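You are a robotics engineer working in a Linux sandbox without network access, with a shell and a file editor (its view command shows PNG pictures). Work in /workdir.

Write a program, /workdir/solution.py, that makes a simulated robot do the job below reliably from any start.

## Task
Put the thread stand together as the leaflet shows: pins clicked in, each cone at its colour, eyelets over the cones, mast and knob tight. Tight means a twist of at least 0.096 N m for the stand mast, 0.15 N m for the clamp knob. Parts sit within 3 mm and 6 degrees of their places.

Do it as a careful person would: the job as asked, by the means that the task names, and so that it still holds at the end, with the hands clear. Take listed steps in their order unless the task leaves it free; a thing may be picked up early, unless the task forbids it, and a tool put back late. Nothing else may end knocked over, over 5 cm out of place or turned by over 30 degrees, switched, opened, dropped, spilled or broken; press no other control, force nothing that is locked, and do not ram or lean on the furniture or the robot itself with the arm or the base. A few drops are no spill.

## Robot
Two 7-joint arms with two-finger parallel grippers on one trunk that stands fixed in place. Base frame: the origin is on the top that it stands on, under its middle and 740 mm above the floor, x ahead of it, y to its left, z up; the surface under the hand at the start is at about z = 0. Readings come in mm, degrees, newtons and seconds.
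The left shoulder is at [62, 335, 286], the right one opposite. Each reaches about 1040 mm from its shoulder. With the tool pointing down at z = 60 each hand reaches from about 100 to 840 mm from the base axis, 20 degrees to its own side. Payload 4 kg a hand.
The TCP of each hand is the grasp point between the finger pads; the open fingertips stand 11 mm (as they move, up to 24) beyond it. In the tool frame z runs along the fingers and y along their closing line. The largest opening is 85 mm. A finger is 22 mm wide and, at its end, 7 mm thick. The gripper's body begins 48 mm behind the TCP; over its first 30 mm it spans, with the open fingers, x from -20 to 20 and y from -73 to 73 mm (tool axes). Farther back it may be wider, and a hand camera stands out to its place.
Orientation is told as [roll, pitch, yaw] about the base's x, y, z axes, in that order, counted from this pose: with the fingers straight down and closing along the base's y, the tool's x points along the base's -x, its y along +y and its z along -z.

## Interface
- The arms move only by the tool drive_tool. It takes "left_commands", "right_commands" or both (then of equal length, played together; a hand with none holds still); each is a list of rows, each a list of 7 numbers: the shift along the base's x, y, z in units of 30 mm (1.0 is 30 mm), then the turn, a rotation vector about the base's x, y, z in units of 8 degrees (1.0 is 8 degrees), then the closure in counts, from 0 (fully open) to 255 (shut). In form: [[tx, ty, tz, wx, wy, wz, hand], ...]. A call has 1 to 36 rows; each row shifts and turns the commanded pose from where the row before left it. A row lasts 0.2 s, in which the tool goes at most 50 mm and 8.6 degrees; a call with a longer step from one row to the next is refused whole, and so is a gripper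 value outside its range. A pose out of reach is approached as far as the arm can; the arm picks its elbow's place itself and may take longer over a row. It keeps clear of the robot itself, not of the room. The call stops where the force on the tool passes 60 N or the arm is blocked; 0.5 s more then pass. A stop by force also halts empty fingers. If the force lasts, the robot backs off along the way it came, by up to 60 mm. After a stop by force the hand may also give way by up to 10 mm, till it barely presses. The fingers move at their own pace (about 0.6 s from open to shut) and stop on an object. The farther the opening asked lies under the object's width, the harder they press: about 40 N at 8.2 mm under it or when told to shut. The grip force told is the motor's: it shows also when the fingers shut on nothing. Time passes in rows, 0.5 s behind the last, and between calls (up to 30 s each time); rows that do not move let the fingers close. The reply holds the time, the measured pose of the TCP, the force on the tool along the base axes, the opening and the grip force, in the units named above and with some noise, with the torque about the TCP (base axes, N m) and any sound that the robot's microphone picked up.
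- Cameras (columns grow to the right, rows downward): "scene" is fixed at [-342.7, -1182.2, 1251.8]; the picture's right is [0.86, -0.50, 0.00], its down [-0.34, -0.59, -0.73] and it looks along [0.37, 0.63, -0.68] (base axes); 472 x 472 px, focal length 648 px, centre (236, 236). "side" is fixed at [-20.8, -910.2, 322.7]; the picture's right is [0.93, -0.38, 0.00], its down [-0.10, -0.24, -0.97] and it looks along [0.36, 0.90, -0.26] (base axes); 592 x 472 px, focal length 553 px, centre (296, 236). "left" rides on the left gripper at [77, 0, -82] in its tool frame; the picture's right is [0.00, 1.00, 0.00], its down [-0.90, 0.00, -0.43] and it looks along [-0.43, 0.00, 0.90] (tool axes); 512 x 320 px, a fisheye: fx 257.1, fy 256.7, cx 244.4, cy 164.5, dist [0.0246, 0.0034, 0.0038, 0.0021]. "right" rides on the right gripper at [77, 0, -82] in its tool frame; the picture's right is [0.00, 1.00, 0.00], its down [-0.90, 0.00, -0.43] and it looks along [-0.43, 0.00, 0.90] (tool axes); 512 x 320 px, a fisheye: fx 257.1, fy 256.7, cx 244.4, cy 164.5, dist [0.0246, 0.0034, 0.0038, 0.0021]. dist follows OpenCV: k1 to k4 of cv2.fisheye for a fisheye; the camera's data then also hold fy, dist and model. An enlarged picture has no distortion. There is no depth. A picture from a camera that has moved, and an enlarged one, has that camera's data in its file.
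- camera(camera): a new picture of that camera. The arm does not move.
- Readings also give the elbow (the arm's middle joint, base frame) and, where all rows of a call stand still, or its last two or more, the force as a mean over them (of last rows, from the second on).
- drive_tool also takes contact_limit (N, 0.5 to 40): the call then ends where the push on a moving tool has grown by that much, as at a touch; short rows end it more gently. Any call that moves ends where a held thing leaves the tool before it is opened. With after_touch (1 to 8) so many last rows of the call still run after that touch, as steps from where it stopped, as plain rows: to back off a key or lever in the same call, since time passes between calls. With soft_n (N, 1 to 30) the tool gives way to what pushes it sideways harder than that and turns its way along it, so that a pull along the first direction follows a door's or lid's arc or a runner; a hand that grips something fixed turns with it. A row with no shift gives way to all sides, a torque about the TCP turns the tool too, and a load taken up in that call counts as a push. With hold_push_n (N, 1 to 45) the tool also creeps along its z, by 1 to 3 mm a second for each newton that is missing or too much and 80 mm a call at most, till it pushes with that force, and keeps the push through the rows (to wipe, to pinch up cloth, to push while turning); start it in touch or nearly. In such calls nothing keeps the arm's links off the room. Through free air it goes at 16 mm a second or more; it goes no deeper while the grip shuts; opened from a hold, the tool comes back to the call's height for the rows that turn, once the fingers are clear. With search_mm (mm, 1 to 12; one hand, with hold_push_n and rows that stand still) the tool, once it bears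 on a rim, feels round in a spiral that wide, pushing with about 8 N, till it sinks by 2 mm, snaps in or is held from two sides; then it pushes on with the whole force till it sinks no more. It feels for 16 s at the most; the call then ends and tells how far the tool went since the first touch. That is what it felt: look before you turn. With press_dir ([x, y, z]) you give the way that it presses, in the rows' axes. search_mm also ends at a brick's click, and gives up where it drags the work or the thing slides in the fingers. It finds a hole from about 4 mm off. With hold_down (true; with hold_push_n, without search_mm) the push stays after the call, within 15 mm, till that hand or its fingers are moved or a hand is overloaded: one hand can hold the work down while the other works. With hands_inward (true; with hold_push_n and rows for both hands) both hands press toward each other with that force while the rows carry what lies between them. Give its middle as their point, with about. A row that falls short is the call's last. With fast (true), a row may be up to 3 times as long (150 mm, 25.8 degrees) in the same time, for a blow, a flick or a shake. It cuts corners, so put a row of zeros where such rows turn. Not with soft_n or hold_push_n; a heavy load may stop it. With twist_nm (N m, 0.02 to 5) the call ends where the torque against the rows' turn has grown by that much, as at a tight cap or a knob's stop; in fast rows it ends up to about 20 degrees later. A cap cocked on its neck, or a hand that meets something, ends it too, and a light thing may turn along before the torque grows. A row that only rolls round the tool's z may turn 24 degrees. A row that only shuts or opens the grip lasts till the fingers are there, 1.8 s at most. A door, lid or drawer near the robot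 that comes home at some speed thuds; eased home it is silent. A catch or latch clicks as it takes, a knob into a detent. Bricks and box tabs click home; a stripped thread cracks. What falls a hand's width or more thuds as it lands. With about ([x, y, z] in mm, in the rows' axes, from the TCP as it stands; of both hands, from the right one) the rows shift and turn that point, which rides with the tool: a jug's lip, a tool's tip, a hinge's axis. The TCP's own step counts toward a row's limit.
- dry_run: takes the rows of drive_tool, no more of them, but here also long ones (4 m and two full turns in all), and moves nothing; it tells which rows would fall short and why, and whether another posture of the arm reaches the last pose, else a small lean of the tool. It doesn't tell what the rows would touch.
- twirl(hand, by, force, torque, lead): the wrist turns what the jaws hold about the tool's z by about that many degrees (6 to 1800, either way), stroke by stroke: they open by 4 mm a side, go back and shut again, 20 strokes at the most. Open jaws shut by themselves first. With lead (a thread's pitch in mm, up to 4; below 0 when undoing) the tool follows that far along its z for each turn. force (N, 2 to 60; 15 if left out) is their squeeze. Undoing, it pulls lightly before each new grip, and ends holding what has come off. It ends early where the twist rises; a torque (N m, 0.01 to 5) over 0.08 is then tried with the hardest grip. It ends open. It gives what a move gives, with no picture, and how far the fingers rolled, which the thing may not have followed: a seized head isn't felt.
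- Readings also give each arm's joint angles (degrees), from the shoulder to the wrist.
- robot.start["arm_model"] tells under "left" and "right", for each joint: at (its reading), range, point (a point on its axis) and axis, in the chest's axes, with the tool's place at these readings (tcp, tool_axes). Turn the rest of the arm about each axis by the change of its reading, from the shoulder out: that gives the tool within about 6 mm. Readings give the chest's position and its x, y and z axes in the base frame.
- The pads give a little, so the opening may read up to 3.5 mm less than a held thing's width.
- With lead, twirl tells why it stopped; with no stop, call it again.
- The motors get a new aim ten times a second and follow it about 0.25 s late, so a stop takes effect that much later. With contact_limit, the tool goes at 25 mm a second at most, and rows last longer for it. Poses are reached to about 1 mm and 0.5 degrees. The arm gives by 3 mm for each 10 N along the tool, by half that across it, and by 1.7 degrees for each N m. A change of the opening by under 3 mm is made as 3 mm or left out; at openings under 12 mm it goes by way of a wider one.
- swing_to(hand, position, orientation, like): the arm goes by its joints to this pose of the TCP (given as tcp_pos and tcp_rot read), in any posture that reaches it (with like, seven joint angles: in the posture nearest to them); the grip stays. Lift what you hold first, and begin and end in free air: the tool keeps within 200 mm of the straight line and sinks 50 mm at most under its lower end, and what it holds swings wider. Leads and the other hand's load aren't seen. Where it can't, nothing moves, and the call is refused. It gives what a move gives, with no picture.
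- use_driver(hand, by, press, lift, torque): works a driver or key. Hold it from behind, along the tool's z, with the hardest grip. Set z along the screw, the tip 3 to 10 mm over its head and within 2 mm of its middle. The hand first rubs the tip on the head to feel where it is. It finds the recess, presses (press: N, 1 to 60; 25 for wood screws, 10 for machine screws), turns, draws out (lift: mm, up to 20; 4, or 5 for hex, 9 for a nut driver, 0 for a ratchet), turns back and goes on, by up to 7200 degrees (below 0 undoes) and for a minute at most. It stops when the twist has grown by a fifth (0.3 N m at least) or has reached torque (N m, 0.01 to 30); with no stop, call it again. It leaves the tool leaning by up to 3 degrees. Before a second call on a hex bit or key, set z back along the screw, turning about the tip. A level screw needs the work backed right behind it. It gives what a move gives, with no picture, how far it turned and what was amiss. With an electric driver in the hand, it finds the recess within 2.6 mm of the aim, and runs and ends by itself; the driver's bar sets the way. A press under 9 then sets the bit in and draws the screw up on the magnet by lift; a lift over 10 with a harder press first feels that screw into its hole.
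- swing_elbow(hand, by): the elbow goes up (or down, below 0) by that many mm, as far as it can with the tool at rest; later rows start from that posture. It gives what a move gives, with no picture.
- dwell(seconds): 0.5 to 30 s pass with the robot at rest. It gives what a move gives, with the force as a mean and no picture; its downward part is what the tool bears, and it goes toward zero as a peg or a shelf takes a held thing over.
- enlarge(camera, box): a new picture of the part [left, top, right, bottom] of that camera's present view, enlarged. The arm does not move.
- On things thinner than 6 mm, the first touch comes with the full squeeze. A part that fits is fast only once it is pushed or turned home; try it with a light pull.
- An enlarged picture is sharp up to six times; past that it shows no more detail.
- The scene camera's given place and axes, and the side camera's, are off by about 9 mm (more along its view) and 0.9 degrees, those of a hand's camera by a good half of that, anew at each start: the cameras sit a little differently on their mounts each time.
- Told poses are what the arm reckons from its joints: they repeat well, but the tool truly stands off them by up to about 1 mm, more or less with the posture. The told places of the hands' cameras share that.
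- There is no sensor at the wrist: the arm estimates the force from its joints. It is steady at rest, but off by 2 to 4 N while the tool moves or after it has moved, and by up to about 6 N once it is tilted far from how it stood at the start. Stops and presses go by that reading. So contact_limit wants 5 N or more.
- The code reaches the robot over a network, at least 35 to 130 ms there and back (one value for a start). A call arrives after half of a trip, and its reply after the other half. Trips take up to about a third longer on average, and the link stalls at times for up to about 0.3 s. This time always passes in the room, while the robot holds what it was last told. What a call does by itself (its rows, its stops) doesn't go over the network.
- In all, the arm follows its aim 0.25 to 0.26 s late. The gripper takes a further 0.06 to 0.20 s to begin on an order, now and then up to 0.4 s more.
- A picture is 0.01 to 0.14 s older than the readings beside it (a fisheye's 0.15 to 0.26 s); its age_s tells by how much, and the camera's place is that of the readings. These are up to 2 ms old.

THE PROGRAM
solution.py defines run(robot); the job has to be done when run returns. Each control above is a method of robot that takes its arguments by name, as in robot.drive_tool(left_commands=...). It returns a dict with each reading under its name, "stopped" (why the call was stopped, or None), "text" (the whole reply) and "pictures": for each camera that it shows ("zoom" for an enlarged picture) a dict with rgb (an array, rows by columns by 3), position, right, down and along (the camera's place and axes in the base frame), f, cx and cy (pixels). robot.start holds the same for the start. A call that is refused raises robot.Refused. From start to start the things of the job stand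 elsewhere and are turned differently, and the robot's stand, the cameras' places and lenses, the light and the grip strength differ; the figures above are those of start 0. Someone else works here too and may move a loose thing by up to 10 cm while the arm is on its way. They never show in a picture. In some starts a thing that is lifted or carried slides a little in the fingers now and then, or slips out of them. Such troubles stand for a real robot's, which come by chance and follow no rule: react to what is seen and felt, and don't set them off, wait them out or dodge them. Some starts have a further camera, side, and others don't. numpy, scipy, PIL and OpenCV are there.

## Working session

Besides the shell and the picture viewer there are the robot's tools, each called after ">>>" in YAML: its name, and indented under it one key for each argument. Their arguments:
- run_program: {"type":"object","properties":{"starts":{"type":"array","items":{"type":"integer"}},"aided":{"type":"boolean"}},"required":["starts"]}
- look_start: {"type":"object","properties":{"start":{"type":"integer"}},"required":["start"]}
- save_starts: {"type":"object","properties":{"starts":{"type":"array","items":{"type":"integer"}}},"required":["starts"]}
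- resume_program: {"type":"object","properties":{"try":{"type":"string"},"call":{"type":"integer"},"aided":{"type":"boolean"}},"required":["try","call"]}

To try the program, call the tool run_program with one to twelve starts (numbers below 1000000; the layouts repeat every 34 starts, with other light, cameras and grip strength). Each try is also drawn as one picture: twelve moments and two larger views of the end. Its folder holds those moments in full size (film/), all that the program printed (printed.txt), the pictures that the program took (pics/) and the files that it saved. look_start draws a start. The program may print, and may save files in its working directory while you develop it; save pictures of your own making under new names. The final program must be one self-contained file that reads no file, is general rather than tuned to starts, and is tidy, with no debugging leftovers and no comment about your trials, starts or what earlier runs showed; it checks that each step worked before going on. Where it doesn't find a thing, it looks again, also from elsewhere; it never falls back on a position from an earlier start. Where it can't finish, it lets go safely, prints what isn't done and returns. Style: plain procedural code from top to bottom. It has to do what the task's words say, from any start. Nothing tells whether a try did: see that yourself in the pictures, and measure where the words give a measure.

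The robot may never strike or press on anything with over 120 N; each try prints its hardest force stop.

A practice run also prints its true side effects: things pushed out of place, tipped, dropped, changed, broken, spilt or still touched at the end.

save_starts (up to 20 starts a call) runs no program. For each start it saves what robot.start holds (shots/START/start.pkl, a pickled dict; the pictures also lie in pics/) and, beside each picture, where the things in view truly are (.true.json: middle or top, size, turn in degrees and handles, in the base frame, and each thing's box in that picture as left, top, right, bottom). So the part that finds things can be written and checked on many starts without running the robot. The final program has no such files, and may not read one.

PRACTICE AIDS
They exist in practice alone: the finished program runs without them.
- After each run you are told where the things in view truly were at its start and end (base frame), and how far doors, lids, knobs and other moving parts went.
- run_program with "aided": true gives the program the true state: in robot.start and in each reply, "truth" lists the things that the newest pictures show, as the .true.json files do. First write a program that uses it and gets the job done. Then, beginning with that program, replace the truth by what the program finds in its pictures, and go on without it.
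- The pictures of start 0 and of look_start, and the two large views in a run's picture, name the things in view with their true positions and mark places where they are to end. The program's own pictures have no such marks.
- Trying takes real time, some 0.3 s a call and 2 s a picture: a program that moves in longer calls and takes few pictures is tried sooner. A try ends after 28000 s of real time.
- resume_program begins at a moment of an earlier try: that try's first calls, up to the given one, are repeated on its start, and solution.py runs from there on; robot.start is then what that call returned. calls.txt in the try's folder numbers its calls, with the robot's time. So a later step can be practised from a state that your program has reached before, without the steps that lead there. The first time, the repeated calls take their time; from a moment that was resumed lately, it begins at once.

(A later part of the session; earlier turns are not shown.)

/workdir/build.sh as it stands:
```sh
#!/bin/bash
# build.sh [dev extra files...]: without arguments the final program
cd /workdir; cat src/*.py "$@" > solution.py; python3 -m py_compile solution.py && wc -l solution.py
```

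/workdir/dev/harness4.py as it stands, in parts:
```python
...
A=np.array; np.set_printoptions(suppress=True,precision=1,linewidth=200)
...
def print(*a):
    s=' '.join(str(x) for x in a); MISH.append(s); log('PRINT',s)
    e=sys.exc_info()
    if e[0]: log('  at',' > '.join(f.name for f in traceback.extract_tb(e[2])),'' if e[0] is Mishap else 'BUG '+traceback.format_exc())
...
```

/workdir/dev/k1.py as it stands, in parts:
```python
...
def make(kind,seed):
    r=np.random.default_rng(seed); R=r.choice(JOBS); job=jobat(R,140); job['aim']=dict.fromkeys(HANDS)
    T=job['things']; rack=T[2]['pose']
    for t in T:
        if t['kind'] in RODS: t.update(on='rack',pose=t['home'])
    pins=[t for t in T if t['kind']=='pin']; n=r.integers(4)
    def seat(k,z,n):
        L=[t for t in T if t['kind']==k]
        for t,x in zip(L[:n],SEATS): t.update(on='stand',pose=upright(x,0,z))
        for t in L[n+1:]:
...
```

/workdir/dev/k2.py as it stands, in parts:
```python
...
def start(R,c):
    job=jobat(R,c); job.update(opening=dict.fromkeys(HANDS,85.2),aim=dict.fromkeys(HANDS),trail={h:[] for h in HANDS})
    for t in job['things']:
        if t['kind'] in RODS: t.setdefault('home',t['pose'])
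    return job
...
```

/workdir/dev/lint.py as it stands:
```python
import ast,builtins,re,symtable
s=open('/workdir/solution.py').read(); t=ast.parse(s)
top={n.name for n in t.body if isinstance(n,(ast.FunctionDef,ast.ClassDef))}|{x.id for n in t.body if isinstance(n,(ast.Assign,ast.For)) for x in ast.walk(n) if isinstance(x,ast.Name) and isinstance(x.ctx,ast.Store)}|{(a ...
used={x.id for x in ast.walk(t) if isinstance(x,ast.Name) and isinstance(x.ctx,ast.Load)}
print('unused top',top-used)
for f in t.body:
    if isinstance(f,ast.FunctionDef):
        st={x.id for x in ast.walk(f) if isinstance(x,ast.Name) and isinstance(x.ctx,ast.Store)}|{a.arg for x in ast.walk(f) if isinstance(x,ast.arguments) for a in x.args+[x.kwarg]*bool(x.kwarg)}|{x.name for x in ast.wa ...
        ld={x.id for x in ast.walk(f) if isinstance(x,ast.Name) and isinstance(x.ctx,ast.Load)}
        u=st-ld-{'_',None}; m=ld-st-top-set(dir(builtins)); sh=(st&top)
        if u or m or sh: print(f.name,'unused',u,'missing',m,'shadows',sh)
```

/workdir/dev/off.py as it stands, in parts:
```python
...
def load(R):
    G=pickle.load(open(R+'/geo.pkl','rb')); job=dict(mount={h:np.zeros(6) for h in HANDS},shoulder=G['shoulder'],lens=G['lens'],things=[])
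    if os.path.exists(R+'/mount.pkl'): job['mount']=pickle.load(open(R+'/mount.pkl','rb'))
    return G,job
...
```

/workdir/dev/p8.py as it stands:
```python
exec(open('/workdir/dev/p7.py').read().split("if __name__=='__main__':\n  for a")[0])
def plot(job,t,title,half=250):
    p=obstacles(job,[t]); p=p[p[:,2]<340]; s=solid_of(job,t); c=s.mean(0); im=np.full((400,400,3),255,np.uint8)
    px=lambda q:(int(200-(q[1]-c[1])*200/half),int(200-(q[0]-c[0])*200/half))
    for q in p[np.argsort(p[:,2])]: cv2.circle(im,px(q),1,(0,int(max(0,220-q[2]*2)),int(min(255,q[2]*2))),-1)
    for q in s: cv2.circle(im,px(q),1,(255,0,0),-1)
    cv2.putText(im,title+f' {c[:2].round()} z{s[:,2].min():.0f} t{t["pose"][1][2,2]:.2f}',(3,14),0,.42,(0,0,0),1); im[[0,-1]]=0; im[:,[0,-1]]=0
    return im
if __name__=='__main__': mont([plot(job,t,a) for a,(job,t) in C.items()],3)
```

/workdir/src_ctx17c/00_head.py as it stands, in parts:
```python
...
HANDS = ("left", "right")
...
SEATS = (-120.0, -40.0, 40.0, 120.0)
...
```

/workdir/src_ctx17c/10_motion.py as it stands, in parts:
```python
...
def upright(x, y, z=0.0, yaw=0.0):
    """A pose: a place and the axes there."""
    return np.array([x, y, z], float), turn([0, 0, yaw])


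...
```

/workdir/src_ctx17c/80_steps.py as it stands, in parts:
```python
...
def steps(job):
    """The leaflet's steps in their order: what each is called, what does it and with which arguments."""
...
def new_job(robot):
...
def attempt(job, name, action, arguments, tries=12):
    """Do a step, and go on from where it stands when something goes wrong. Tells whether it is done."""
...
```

```bash
cd /workdir && sed -n '/^def steps/,/^def attempt/p' src/80_steps.py; sed -n '/^def new_job/,/^def /p' src/*.py; cat > dev/x21.py <<'EOF'

def dev_run(robot):
    robot.start=dict(robot.start)
    S=pickle.load(open('/workdir/shots/200/start.pkl','rb'))
    class R: start=S
    job=new_job(R); job['robot']=robot; job['now']=robot.dwell(seconds=0.5); J['job']=job
    job['aim']=dict.fromkeys(HANDS)
    attempt(job,"raising the hands",raise_hands,[],1)
    assert any(attempt(job,"the first look",survey,[v],1) for v in range(2))
    for k,z,n in (('pin',5,4),('pad',20,4),('insert',29,3)):
        L=[t for t in job['things'] if t['kind']==k]
        for t,x in zip(L[:n],SEATS): t.update(on='stand',pose=upright(x,0,z),seat=A([x,0,z],float))
    L[3].update(on=None,pose=upright(170,60,200),taken=True)
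    for w in steps(job):
        if w[0]=='the insert at the blue mark': print(attempt(job,*w,3))
    for hand in HANDS: attempt(job,"clearing the hands",park,[hand],3)
EOF
./build.sh dev/harness4.py dev/x21.py
```

```text
def steps(job):
    """The leaflet's steps in their order: what each is called, what does it and with which arguments."""
    marks = list(zip(job["colours"], SEATS))
    work = [(f"the pin at the {colour} mark", click_pin, [np.array([x, 0, 5.0])]) for colour, x in marks]
    for kind, z in (("pad", BASE_TOP), ("insert", 29.0)):
        work += [(f"the {kind} at the {colour} mark", stack_part, [kind, np.array([x, 0, z])]) for colour, x in marks]
    work += [(f"the {colour} cone", stack_part, [colour + " cone", np.array([x, 0, 29.0])]) for colour, x in marks]
    for name, action, z in (("mast", screw_mast, BASE_TOP), ("guide bar", lay_bar, 220.0), ("knob", clamp_bar, 230.0)):
        work.append(("the " + name, action, [np.array([0, 56.0, z])]))
    return work


def new_job(robot):
    start = robot.start
    kinds = ["base", "leaflet", "rack", "bar", *(colour + " cone" for colour in COLOURS)]
    kinds += 4 * ["pad"] + 4 * ["insert"] + ["knob"] + 4 * ["pin"] + ["mast"]
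    things = [{"kind": kind, "on": None, "pose": None} for kind in kinds]
    job = {"robot": robot, "now": start, "heard": "", "things": things, "base": things[0], "edges": [], "walls": [],
           "aim": dict.fromkeys(HANDS), "opening": dict.fromkeys(HANDS, WIDE), "shunned": {hand: [] for hand in HANDS},
           "trail": {hand: [] for hand in HANDS}, "blocked": [], "overviews": 0,
           "shoulder": {}, "mirror": {}, "lens": {}, "mount": {hand: np.zeros(6) for hand in HANDS}}
    for hand in HANDS:
        points = start["arm_model"][hand]["point"]
        job["shoulder"][hand] = np.array([*points[0][:2], points[1][2]]) + start["chest position"]
        job["mirror"][hand] = np.where(np.arange(7) % 2, 1.0, -np.sign(start["arm_model"][hand]["axis"][0][2]))
        take_picture(job, hand)
    return job


def loosen_grips(job):
    """Open fingers that carry nothing but are still shut, so that they take nothing along."""
    for hand in HANDS:
        if not held_by(job, hand) and (job["now"][hand + "_gripper_force"] > 1.0 or job["now"][hand + "_opening"] < 20.0):
            set_opening(job, hand, min(85.0, job["now"][hand + "_opening"] + 20.0))


def attempt(job, name, action, arguments, tries=12):
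def new_job(robot):
    start = robot.start
    kinds = ["base", "leaflet", "rack", "bar", *(colour + " cone" for colour in COLOURS)]
    kinds += 4 * ["pad"] + 4 * ["insert"] + ["knob"] + 4 * ["pin"] + ["mast"]
    things = [{"kind": kind, "on": None, "pose": None} for kind in kinds]
    job = {"robot": robot, "now": start, "heard": "", "things": things, "base": things[0], "edges": [], "walls": [],
           "aim": dict.fromkeys(HANDS), "opening": dict.fromkeys(HANDS, WIDE), "shunned": {hand: [] for hand in HANDS},
           "trail": {hand: [] for hand in HANDS}, "blocked": [], "overviews": 0,
           "shoulder": {}, "mirror": {}, "lens": {}, "mount": {hand: np.zeros(6) for hand in HANDS}}
    for hand in HANDS:
        points = start["arm_model"][hand]["point"]
        job["shoulder"][hand] = np.array([*points[0][:2], points[1][2]]) + start["chest position"]
        job["mirror"][hand] = np.where(np.arange(7) % 2, 1.0, -np.sign(start["arm_model"][hand]["axis"][0][2]))
        take_picture(job, hand)
    return job


def loosen_grips(job):
2344 solution.py
```

>>> save_starts:
  starts: [200]

```text
shots/200: start.pkl, pics/000_scene.true.json, pics/000_right.true.json, pics/000_left.true.json, pics/000_side.true.json
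```

```bash
cd /workdir && python3 - <<'EOF'
s=open('dev/x21.py').read()
a=s.index("    robot.start=dict"); b=s.index("    attempt(job,\"raising")
s=s[:a]+"""    S=pickle.load(open('/workdir/shots/200/start.pkl','rb'))
    for k in S: robot.start.setdefault(k,S[k])
    job=new_job(robot)
"""+s[b:]
open('dev/x21.py','w').write(s)
EOF
./build.sh dev/harness4.py dev/x21.py
```

```text
2342 solution.py
```

>>> resume_program:
  try: "060_start200"
  call: 641

```text
start 200: the program ran to its end; ended at 1627 s after 260 calls; force stops 0; side effects: none; picture: runs/063_start200/film.png
truly, at the start (base frame, mm): stand base middle [347.0, -127.0, 17.0], turned -91.0 degrees; felt pad middle [220.0, -240.0, 5.0], turned -124.0 degrees; cone insert middle [532.0, 122.0, 22.0], turned 65.0 degrees; thread cone middle [346.0, 351.0, 54.0], turned -70.0 degrees; felt pad middle [323.0, -464.0, 5.0], turned -17.0 degrees; cone insert middle [142.0, 233.0, 22.0], turned 160.0 degrees; thread cone middle [416.0, 110.0, 54.0], turned -79.0 degrees; felt pad middle [373.0, -374.0, 5.0], turned -81.0 degrees; cone insert middle [438.0, 322.0, 22.0], turned -88.0 degrees; thread cone middle [241.0, 180.0, 54.0], turned 28.0 degrees; felt pad middle [300.0, -621.0, 5.0], turned -109.0 degrees; cone insert middle [243.0, -13.0, 22.0], turned 4.0 degrees; thread cone middle [380.0, 192.0, 54.0], turned -104.0 degrees; guide bar middle [464.0, -100.0, 5.0], turned -90.0 degrees; spool pin middle [495.0, -310.0, 56.0], turned 0.0 degrees; spool pin middle [495.0, -355.0, 56.0], turned 0.0 degrees
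truly, at the end (base frame, mm): stand base middle [347.0, -127.0, 17.0], turned -91.0 degrees; felt pad middle [332.0, -247.0, 25.0], turned -156.0 degrees; cone insert middle [336.0, -7.0, 51.0], turned 18.0 degrees; thread cone middle [346.0, 351.0, 54.0], turned -70.0 degrees; felt pad middle [333.0, -168.0, 25.0], turned 55.0 degrees; cone insert middle [334.0, -167.0, 51.0], turned -140.0 degrees; thread cone middle [416.0, 110.0, 54.0], turned -79.0 degrees; felt pad middle [335.0, -87.0, 25.0], turned -35.0 degrees; cone insert middle [334.0, -88.0, 51.0], turned -141.0 degrees; thread cone middle [241.0, 180.0, 54.0], turned 28.0 degrees; felt pad middle [335.0, -7.0, 25.0], turned 41.0 degrees; cone insert middle [332.0, -248.0, 51.0], turned -73.0 degrees; thread cone middle [380.0, 192.0, 54.0], turned -104.0 degrees; guide bar middle [464.0, -100.0, 5.0], turned -90.0 degrees; spool pin middle [334.0, -87.0, 55.0], turned 44.0 degrees; spool pin middle [335.0, -7.0, 55.0], turned 134.0 degrees
True real 371
```

```bash
cd /workdir && ./build.sh; grep -E "=====|PICK|PUT|PRINT|found|SHOVE|held|plan " runs/063_start200/log.txt | cut -c1-170; python3 dev/lint.py | grep -v shadows; awk 'length>130' src/*.py
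```

```text
2213 solution.py
[2 1147] ===== raising the hands
[9 1159] ===== the first look
[85 1260] ===== the insert at the blue mark
[103 1320]   found insert table [181.5  58.7  44. ] 180
[103 1320] plan insert seat inf None cpu 0
[103 1320] plan insert table 302.2 left cpu 2
[103 1320] PICK insert left [181.5  58.7  44. ] yaw,pitch [120. -45.]
[120 1351] held insert [-7.1  0.1 -3.3] d [-0.2  0.1  0.8] tilt 179.6 share 0.90 
[120 1351] PUT DOWN left
[124 1362] held insert [-7.2  0.2 -3.3] d [-0.1  0.   0. ] tilt 91.7 share 0.99 
[127 1364] held insert [-7.2  0.2 -3.3] d [ 0.  0. -0.] tilt 92.4 share 0.97 
[154 1421]   found insert table [558.1 277.9  19.5] 99
[154 1421] plan insert seat inf None cpu 0
[154 1421] plan insert table 214.0 left cpu 1
[154 1421] PICK insert left [558.1 277.9  19.5] yaw,pitch [-90.6  -5. ]
[167 1447] held insert [-9.8  0.2  7.4] d [-0.4  0.2  1.2] tilt 98.7 share 0.99 
[167 1447] PUT DOWN left
[170 1452] held insert [-9.8  0.2  7.4] d [ 0.1  0.  -0. ] tilt 91.9 share 0.99 
[173 1454] held insert [-9.7  0.2  7.4] d [0. 0. 0.] tilt 91.8 share 0.99 
[194 1498]   found insert table [464.3 368.4  19.4] 99
[194 1498] plan insert seat inf None cpu 0
[194 1498] plan insert table 146.7 left cpu 1
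[194 1498] PICK insert left [464.3 368.4  19.4] yaw,pitch [150.1 -40. ]
[206 1523] held insert [-9.1  0.4 17.5] d [-0.3  0.4  2.2] tilt 96.4 share 0.90 
[206 1523] PUT DOWN left
[209 1528] held insert [-9.2  0.3 17.4] d [-0.  -0.1 -0. ] tilt 18.6 share 0.97 
[212 1530] held insert [-9.1  0.3 17.4] d [ 0.  0. -0.] tilt 18.9 share 0.96 
[227 1565]   found insert table [680.1 121.9   0. ] 0
[227 1565] plan insert seat 15.8 left cpu 0
[227 1565] PICK insert left [680.1 121.9   0. ] yaw,pitch [-150.   -0.]
[239 1587] held insert [-0.6  0.2 29.7] d [-0.1  0.2  0.2] tilt 0.1 share 1.00 
[243 1595] held insert [-0.5  0.1 29.8] d [ 0.  -0.1  0.1] tilt 0.2 share 0.93 
[256 1617] PRINT True
[256 1617] ===== clearing the hands
[258 1624] ===== clearing the hands
unused top {'run'}
```

View /workdir/runs/063_start200/film.png

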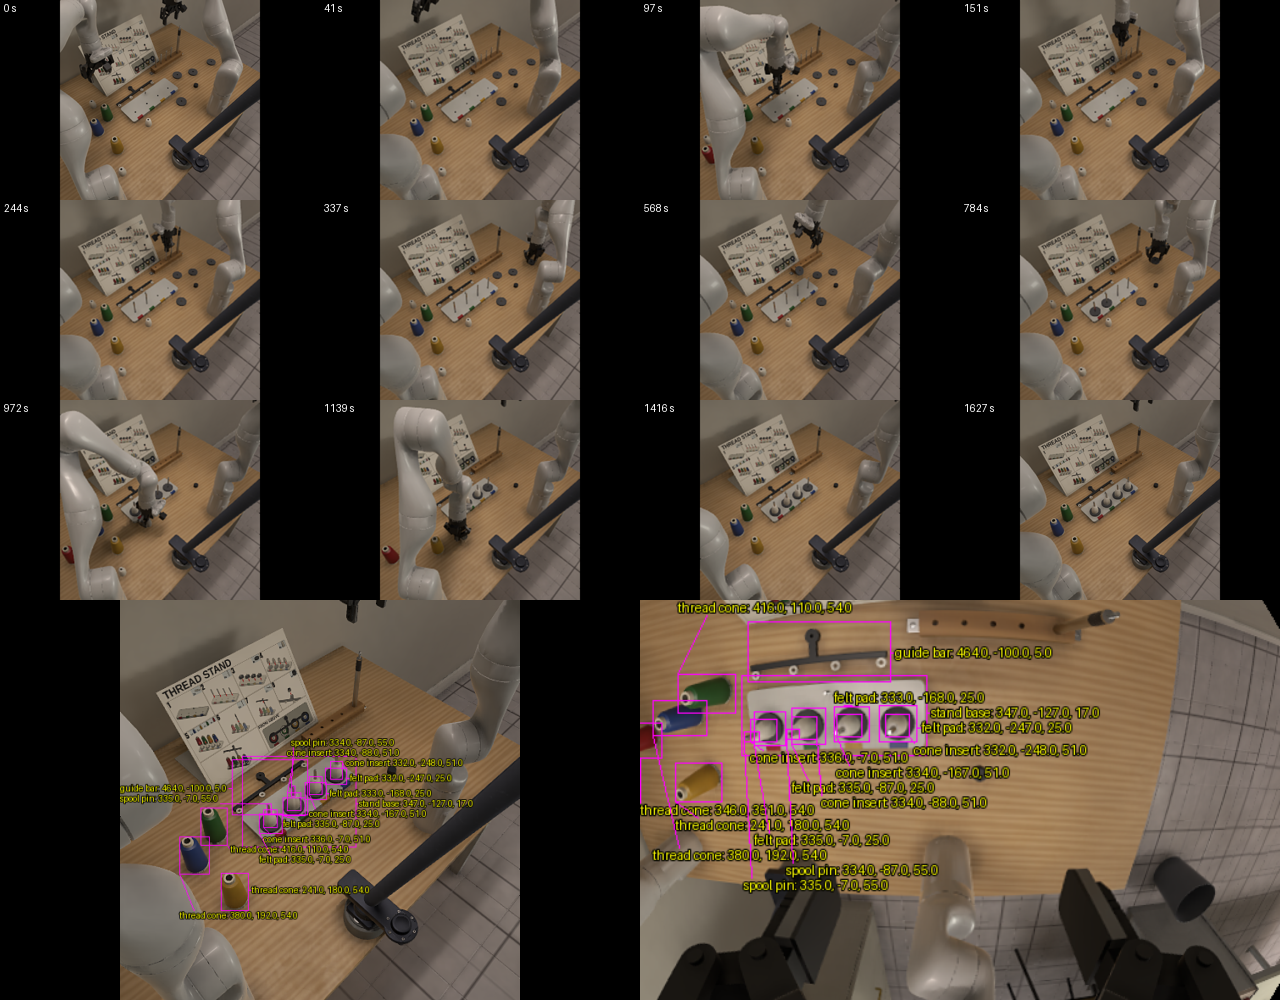

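```bash
cd /workdir && T=180 timeout 150 python3 dev/k1.py knob 8; timeout 150 python3 dev/k1.py insert 16; timeout 100 python3 dev/k1.py knob 8
```

```text
8 of 8 0:kK; 1:kkK; 2:kK; 3:kK; 4:kkK; 5:kkK; 6:kkK; 7:kkK
multiprocessing.pool.RemoteTraceback: 
"""
Traceback (most recent call last):
  File "/workdir/dev/k1.py", line 62, in one
    try: take_part(job,kind,S); ok=True; break
         ~~~~~~~~~^^^^^^^^^^^^
  File "/workdir/src/80_steps.py", line 62, in take_part
    make_way(job, thing)
    ~~~~~~~~^^^^^^^^^^^^
  File "/workdir/src/80_steps.py", line 38, in make_way
    shove(job, thing)
    ~~~~~^^^^^^^^^^^^
  File "/workdir/src/70_handle.py", line 194, in shove
    hands, without = empty_hands(job), [thing] + [job["base"]] * bool(solid_of(job, thing)[:, 2].min() > 12.0)
                     ~~~~~~~~~~~^^^^^
  File "/workdir/src/60_search.py", line 20, in empty_hands
    job["opening"].update(dict.fromkeys(hands, WIDE))
    ~~~^^^^^^^^^^^
KeyError: 'opening'
"""

The above exception was the direct cause of the following exception:

Traceback (most recent call last):
  File "/workdir/dev/k1.py", line 68, in <module>
    with Pool(2) as Q: Rr=Q.map(one,[(sys.argv[1].replace('_',' '),s) for s in seeds],1)
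                          ~~~~~^^^^^^^^^^^^^^^^^^^^^^^^^^^^^^^^^^^^^^^^^^^^^^^^^^^^^^^^^
KeyError: 'opening'
multiprocessing.pool.RemoteTraceback: 
"""
Traceback (most recent call last):
  File "/workdir/dev/k1.py", line 62, in one
    try: take_part(job,kind,S); ok=True; break
         ~~~~~~~~~^^^^^^^^^^^^
  File "/workdir/src/80_steps.py", line 62, in take_part
    make_way(job, thing)
    ~~~~~~~~^^^^^^^^^^^^
  File "/workdir/src/80_steps.py", line 38, in make_way
    shove(job, thing)
    ~~~~~^^^^^^^^^^^^
  File "/workdir/src/70_handle.py", line 194, in shove
    hands, without = empty_hands(job), [thing] + [job["base"]] * bool(solid_of(job, thing)[:, 2].min() > 12.0)
                     ~~~~~~~~~~~^^^^^
  File "/workdir/src/60_search.py", line 20, in empty_hands
    job["opening"].update(dict.fromkeys(hands, WIDE))
    ~~~^^^^^^^^^^^
KeyError: 'opening'
"""

The above exception was the direct cause of the following exception:

Traceback (most recent call last):
  File "/workdir/dev/k1.py", line 68, in <module>
    with Pool(2) as Q: Rr=Q.map(one,[(sys.argv[1].replace('_',' '),s) for s in seeds],1)
                          ~~~~~^^^^^^^^^^^^^^^^^^^^^^^^^^^^^^^^^^^^^^^^^^^^^^^^^^^^^^^^^
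KeyError: 'opening'
```

```bash
cd /workdir && sed -i "s/job=jobat(R,140); job\['aim'\]=dict.fromkeys(HANDS)/&; job.setdefault('opening',{})/" dev/k1.py && timeout 200 python3 dev/k1.py insert 20 2>&1 | tail -1; timeout 100 python3 dev/k1.py knob 8 2>&1 | tail -1; cp src/68_plan.py tmp/68_new.py; cp src_ctx17c/68_plan.py src/68_plan.py; echo before; timeout 200 python3 dev/k1.py insert 20 2>&1 | tail -1; timeout 70 python3 dev/k1.py knob 8 2>&1 | tail -1; cp tmp/68_new.py src/68_plan.py; diff -r src src_ctx17c; ./build.sh; rm -rf src_ctx18; cp -r src src_ctx18
```

```text
20 of 20 0:SiI; 1:BSCiI!; 2:iI; 3:CI; 4:SI; 5:CiI; 6:CiI; 7:CI; 8:SCI; 9:CI; 10:BCSI; 11:BI; 12:iI; 13:SI; 14:CiI; 15:SiI; 16:CI; 17:CI; 18:iI; 19:IiI
7 of 8 0:SK; 1 FAIL:!!; 2:SK; 3:SK; 4:SK; 5:SK; 6:SkK; 7:SK
before
20 of 20 0:SiI; 1:BSCiI!; 2:iI; 3:CI; 4:SI; 5:CiI; 6:CiI; 7:CI; 8:SCI; 9:CI; 10:BCSI; 11:BI; 12:iI; 13:SI; 14:CiI; 15:SiI; 16:CI; 17:CI; 18:iI; 19:IiI
7 of 8 0:SK; 1 FAIL:!!; 2:SK; 3:SK; 4:SK; 5:SK; 6:SkK; 7:SK
diff -r src/68_plan.py src_ctx17c/68_plan.py
88,90c88
<     """Ways to put a held thing down on a free spot, not one of its last: for each the tool's pose there and above.
< 
<     It is to stand, or to lie so that it can be stood up. What stood on its head may lie in any way, as a first step."""
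---
>     """Ways to put a held thing down on a free spot, not one of its last: for each the tool's pose there and above."""
92d89
<     on_head = 180 in SHAPES[thing["kind"]]["tilts"] and abs(level_pitch(grip)) > 115.0
104c101
<                     on_head or there["pose"][1][2, 2] > 0.85 or can_erect(job, hand, there, points)):
---
>                     there["pose"][1][2, 2] > 0.85 or can_erect(job, hand, there, points)):
2213 solution.py
```

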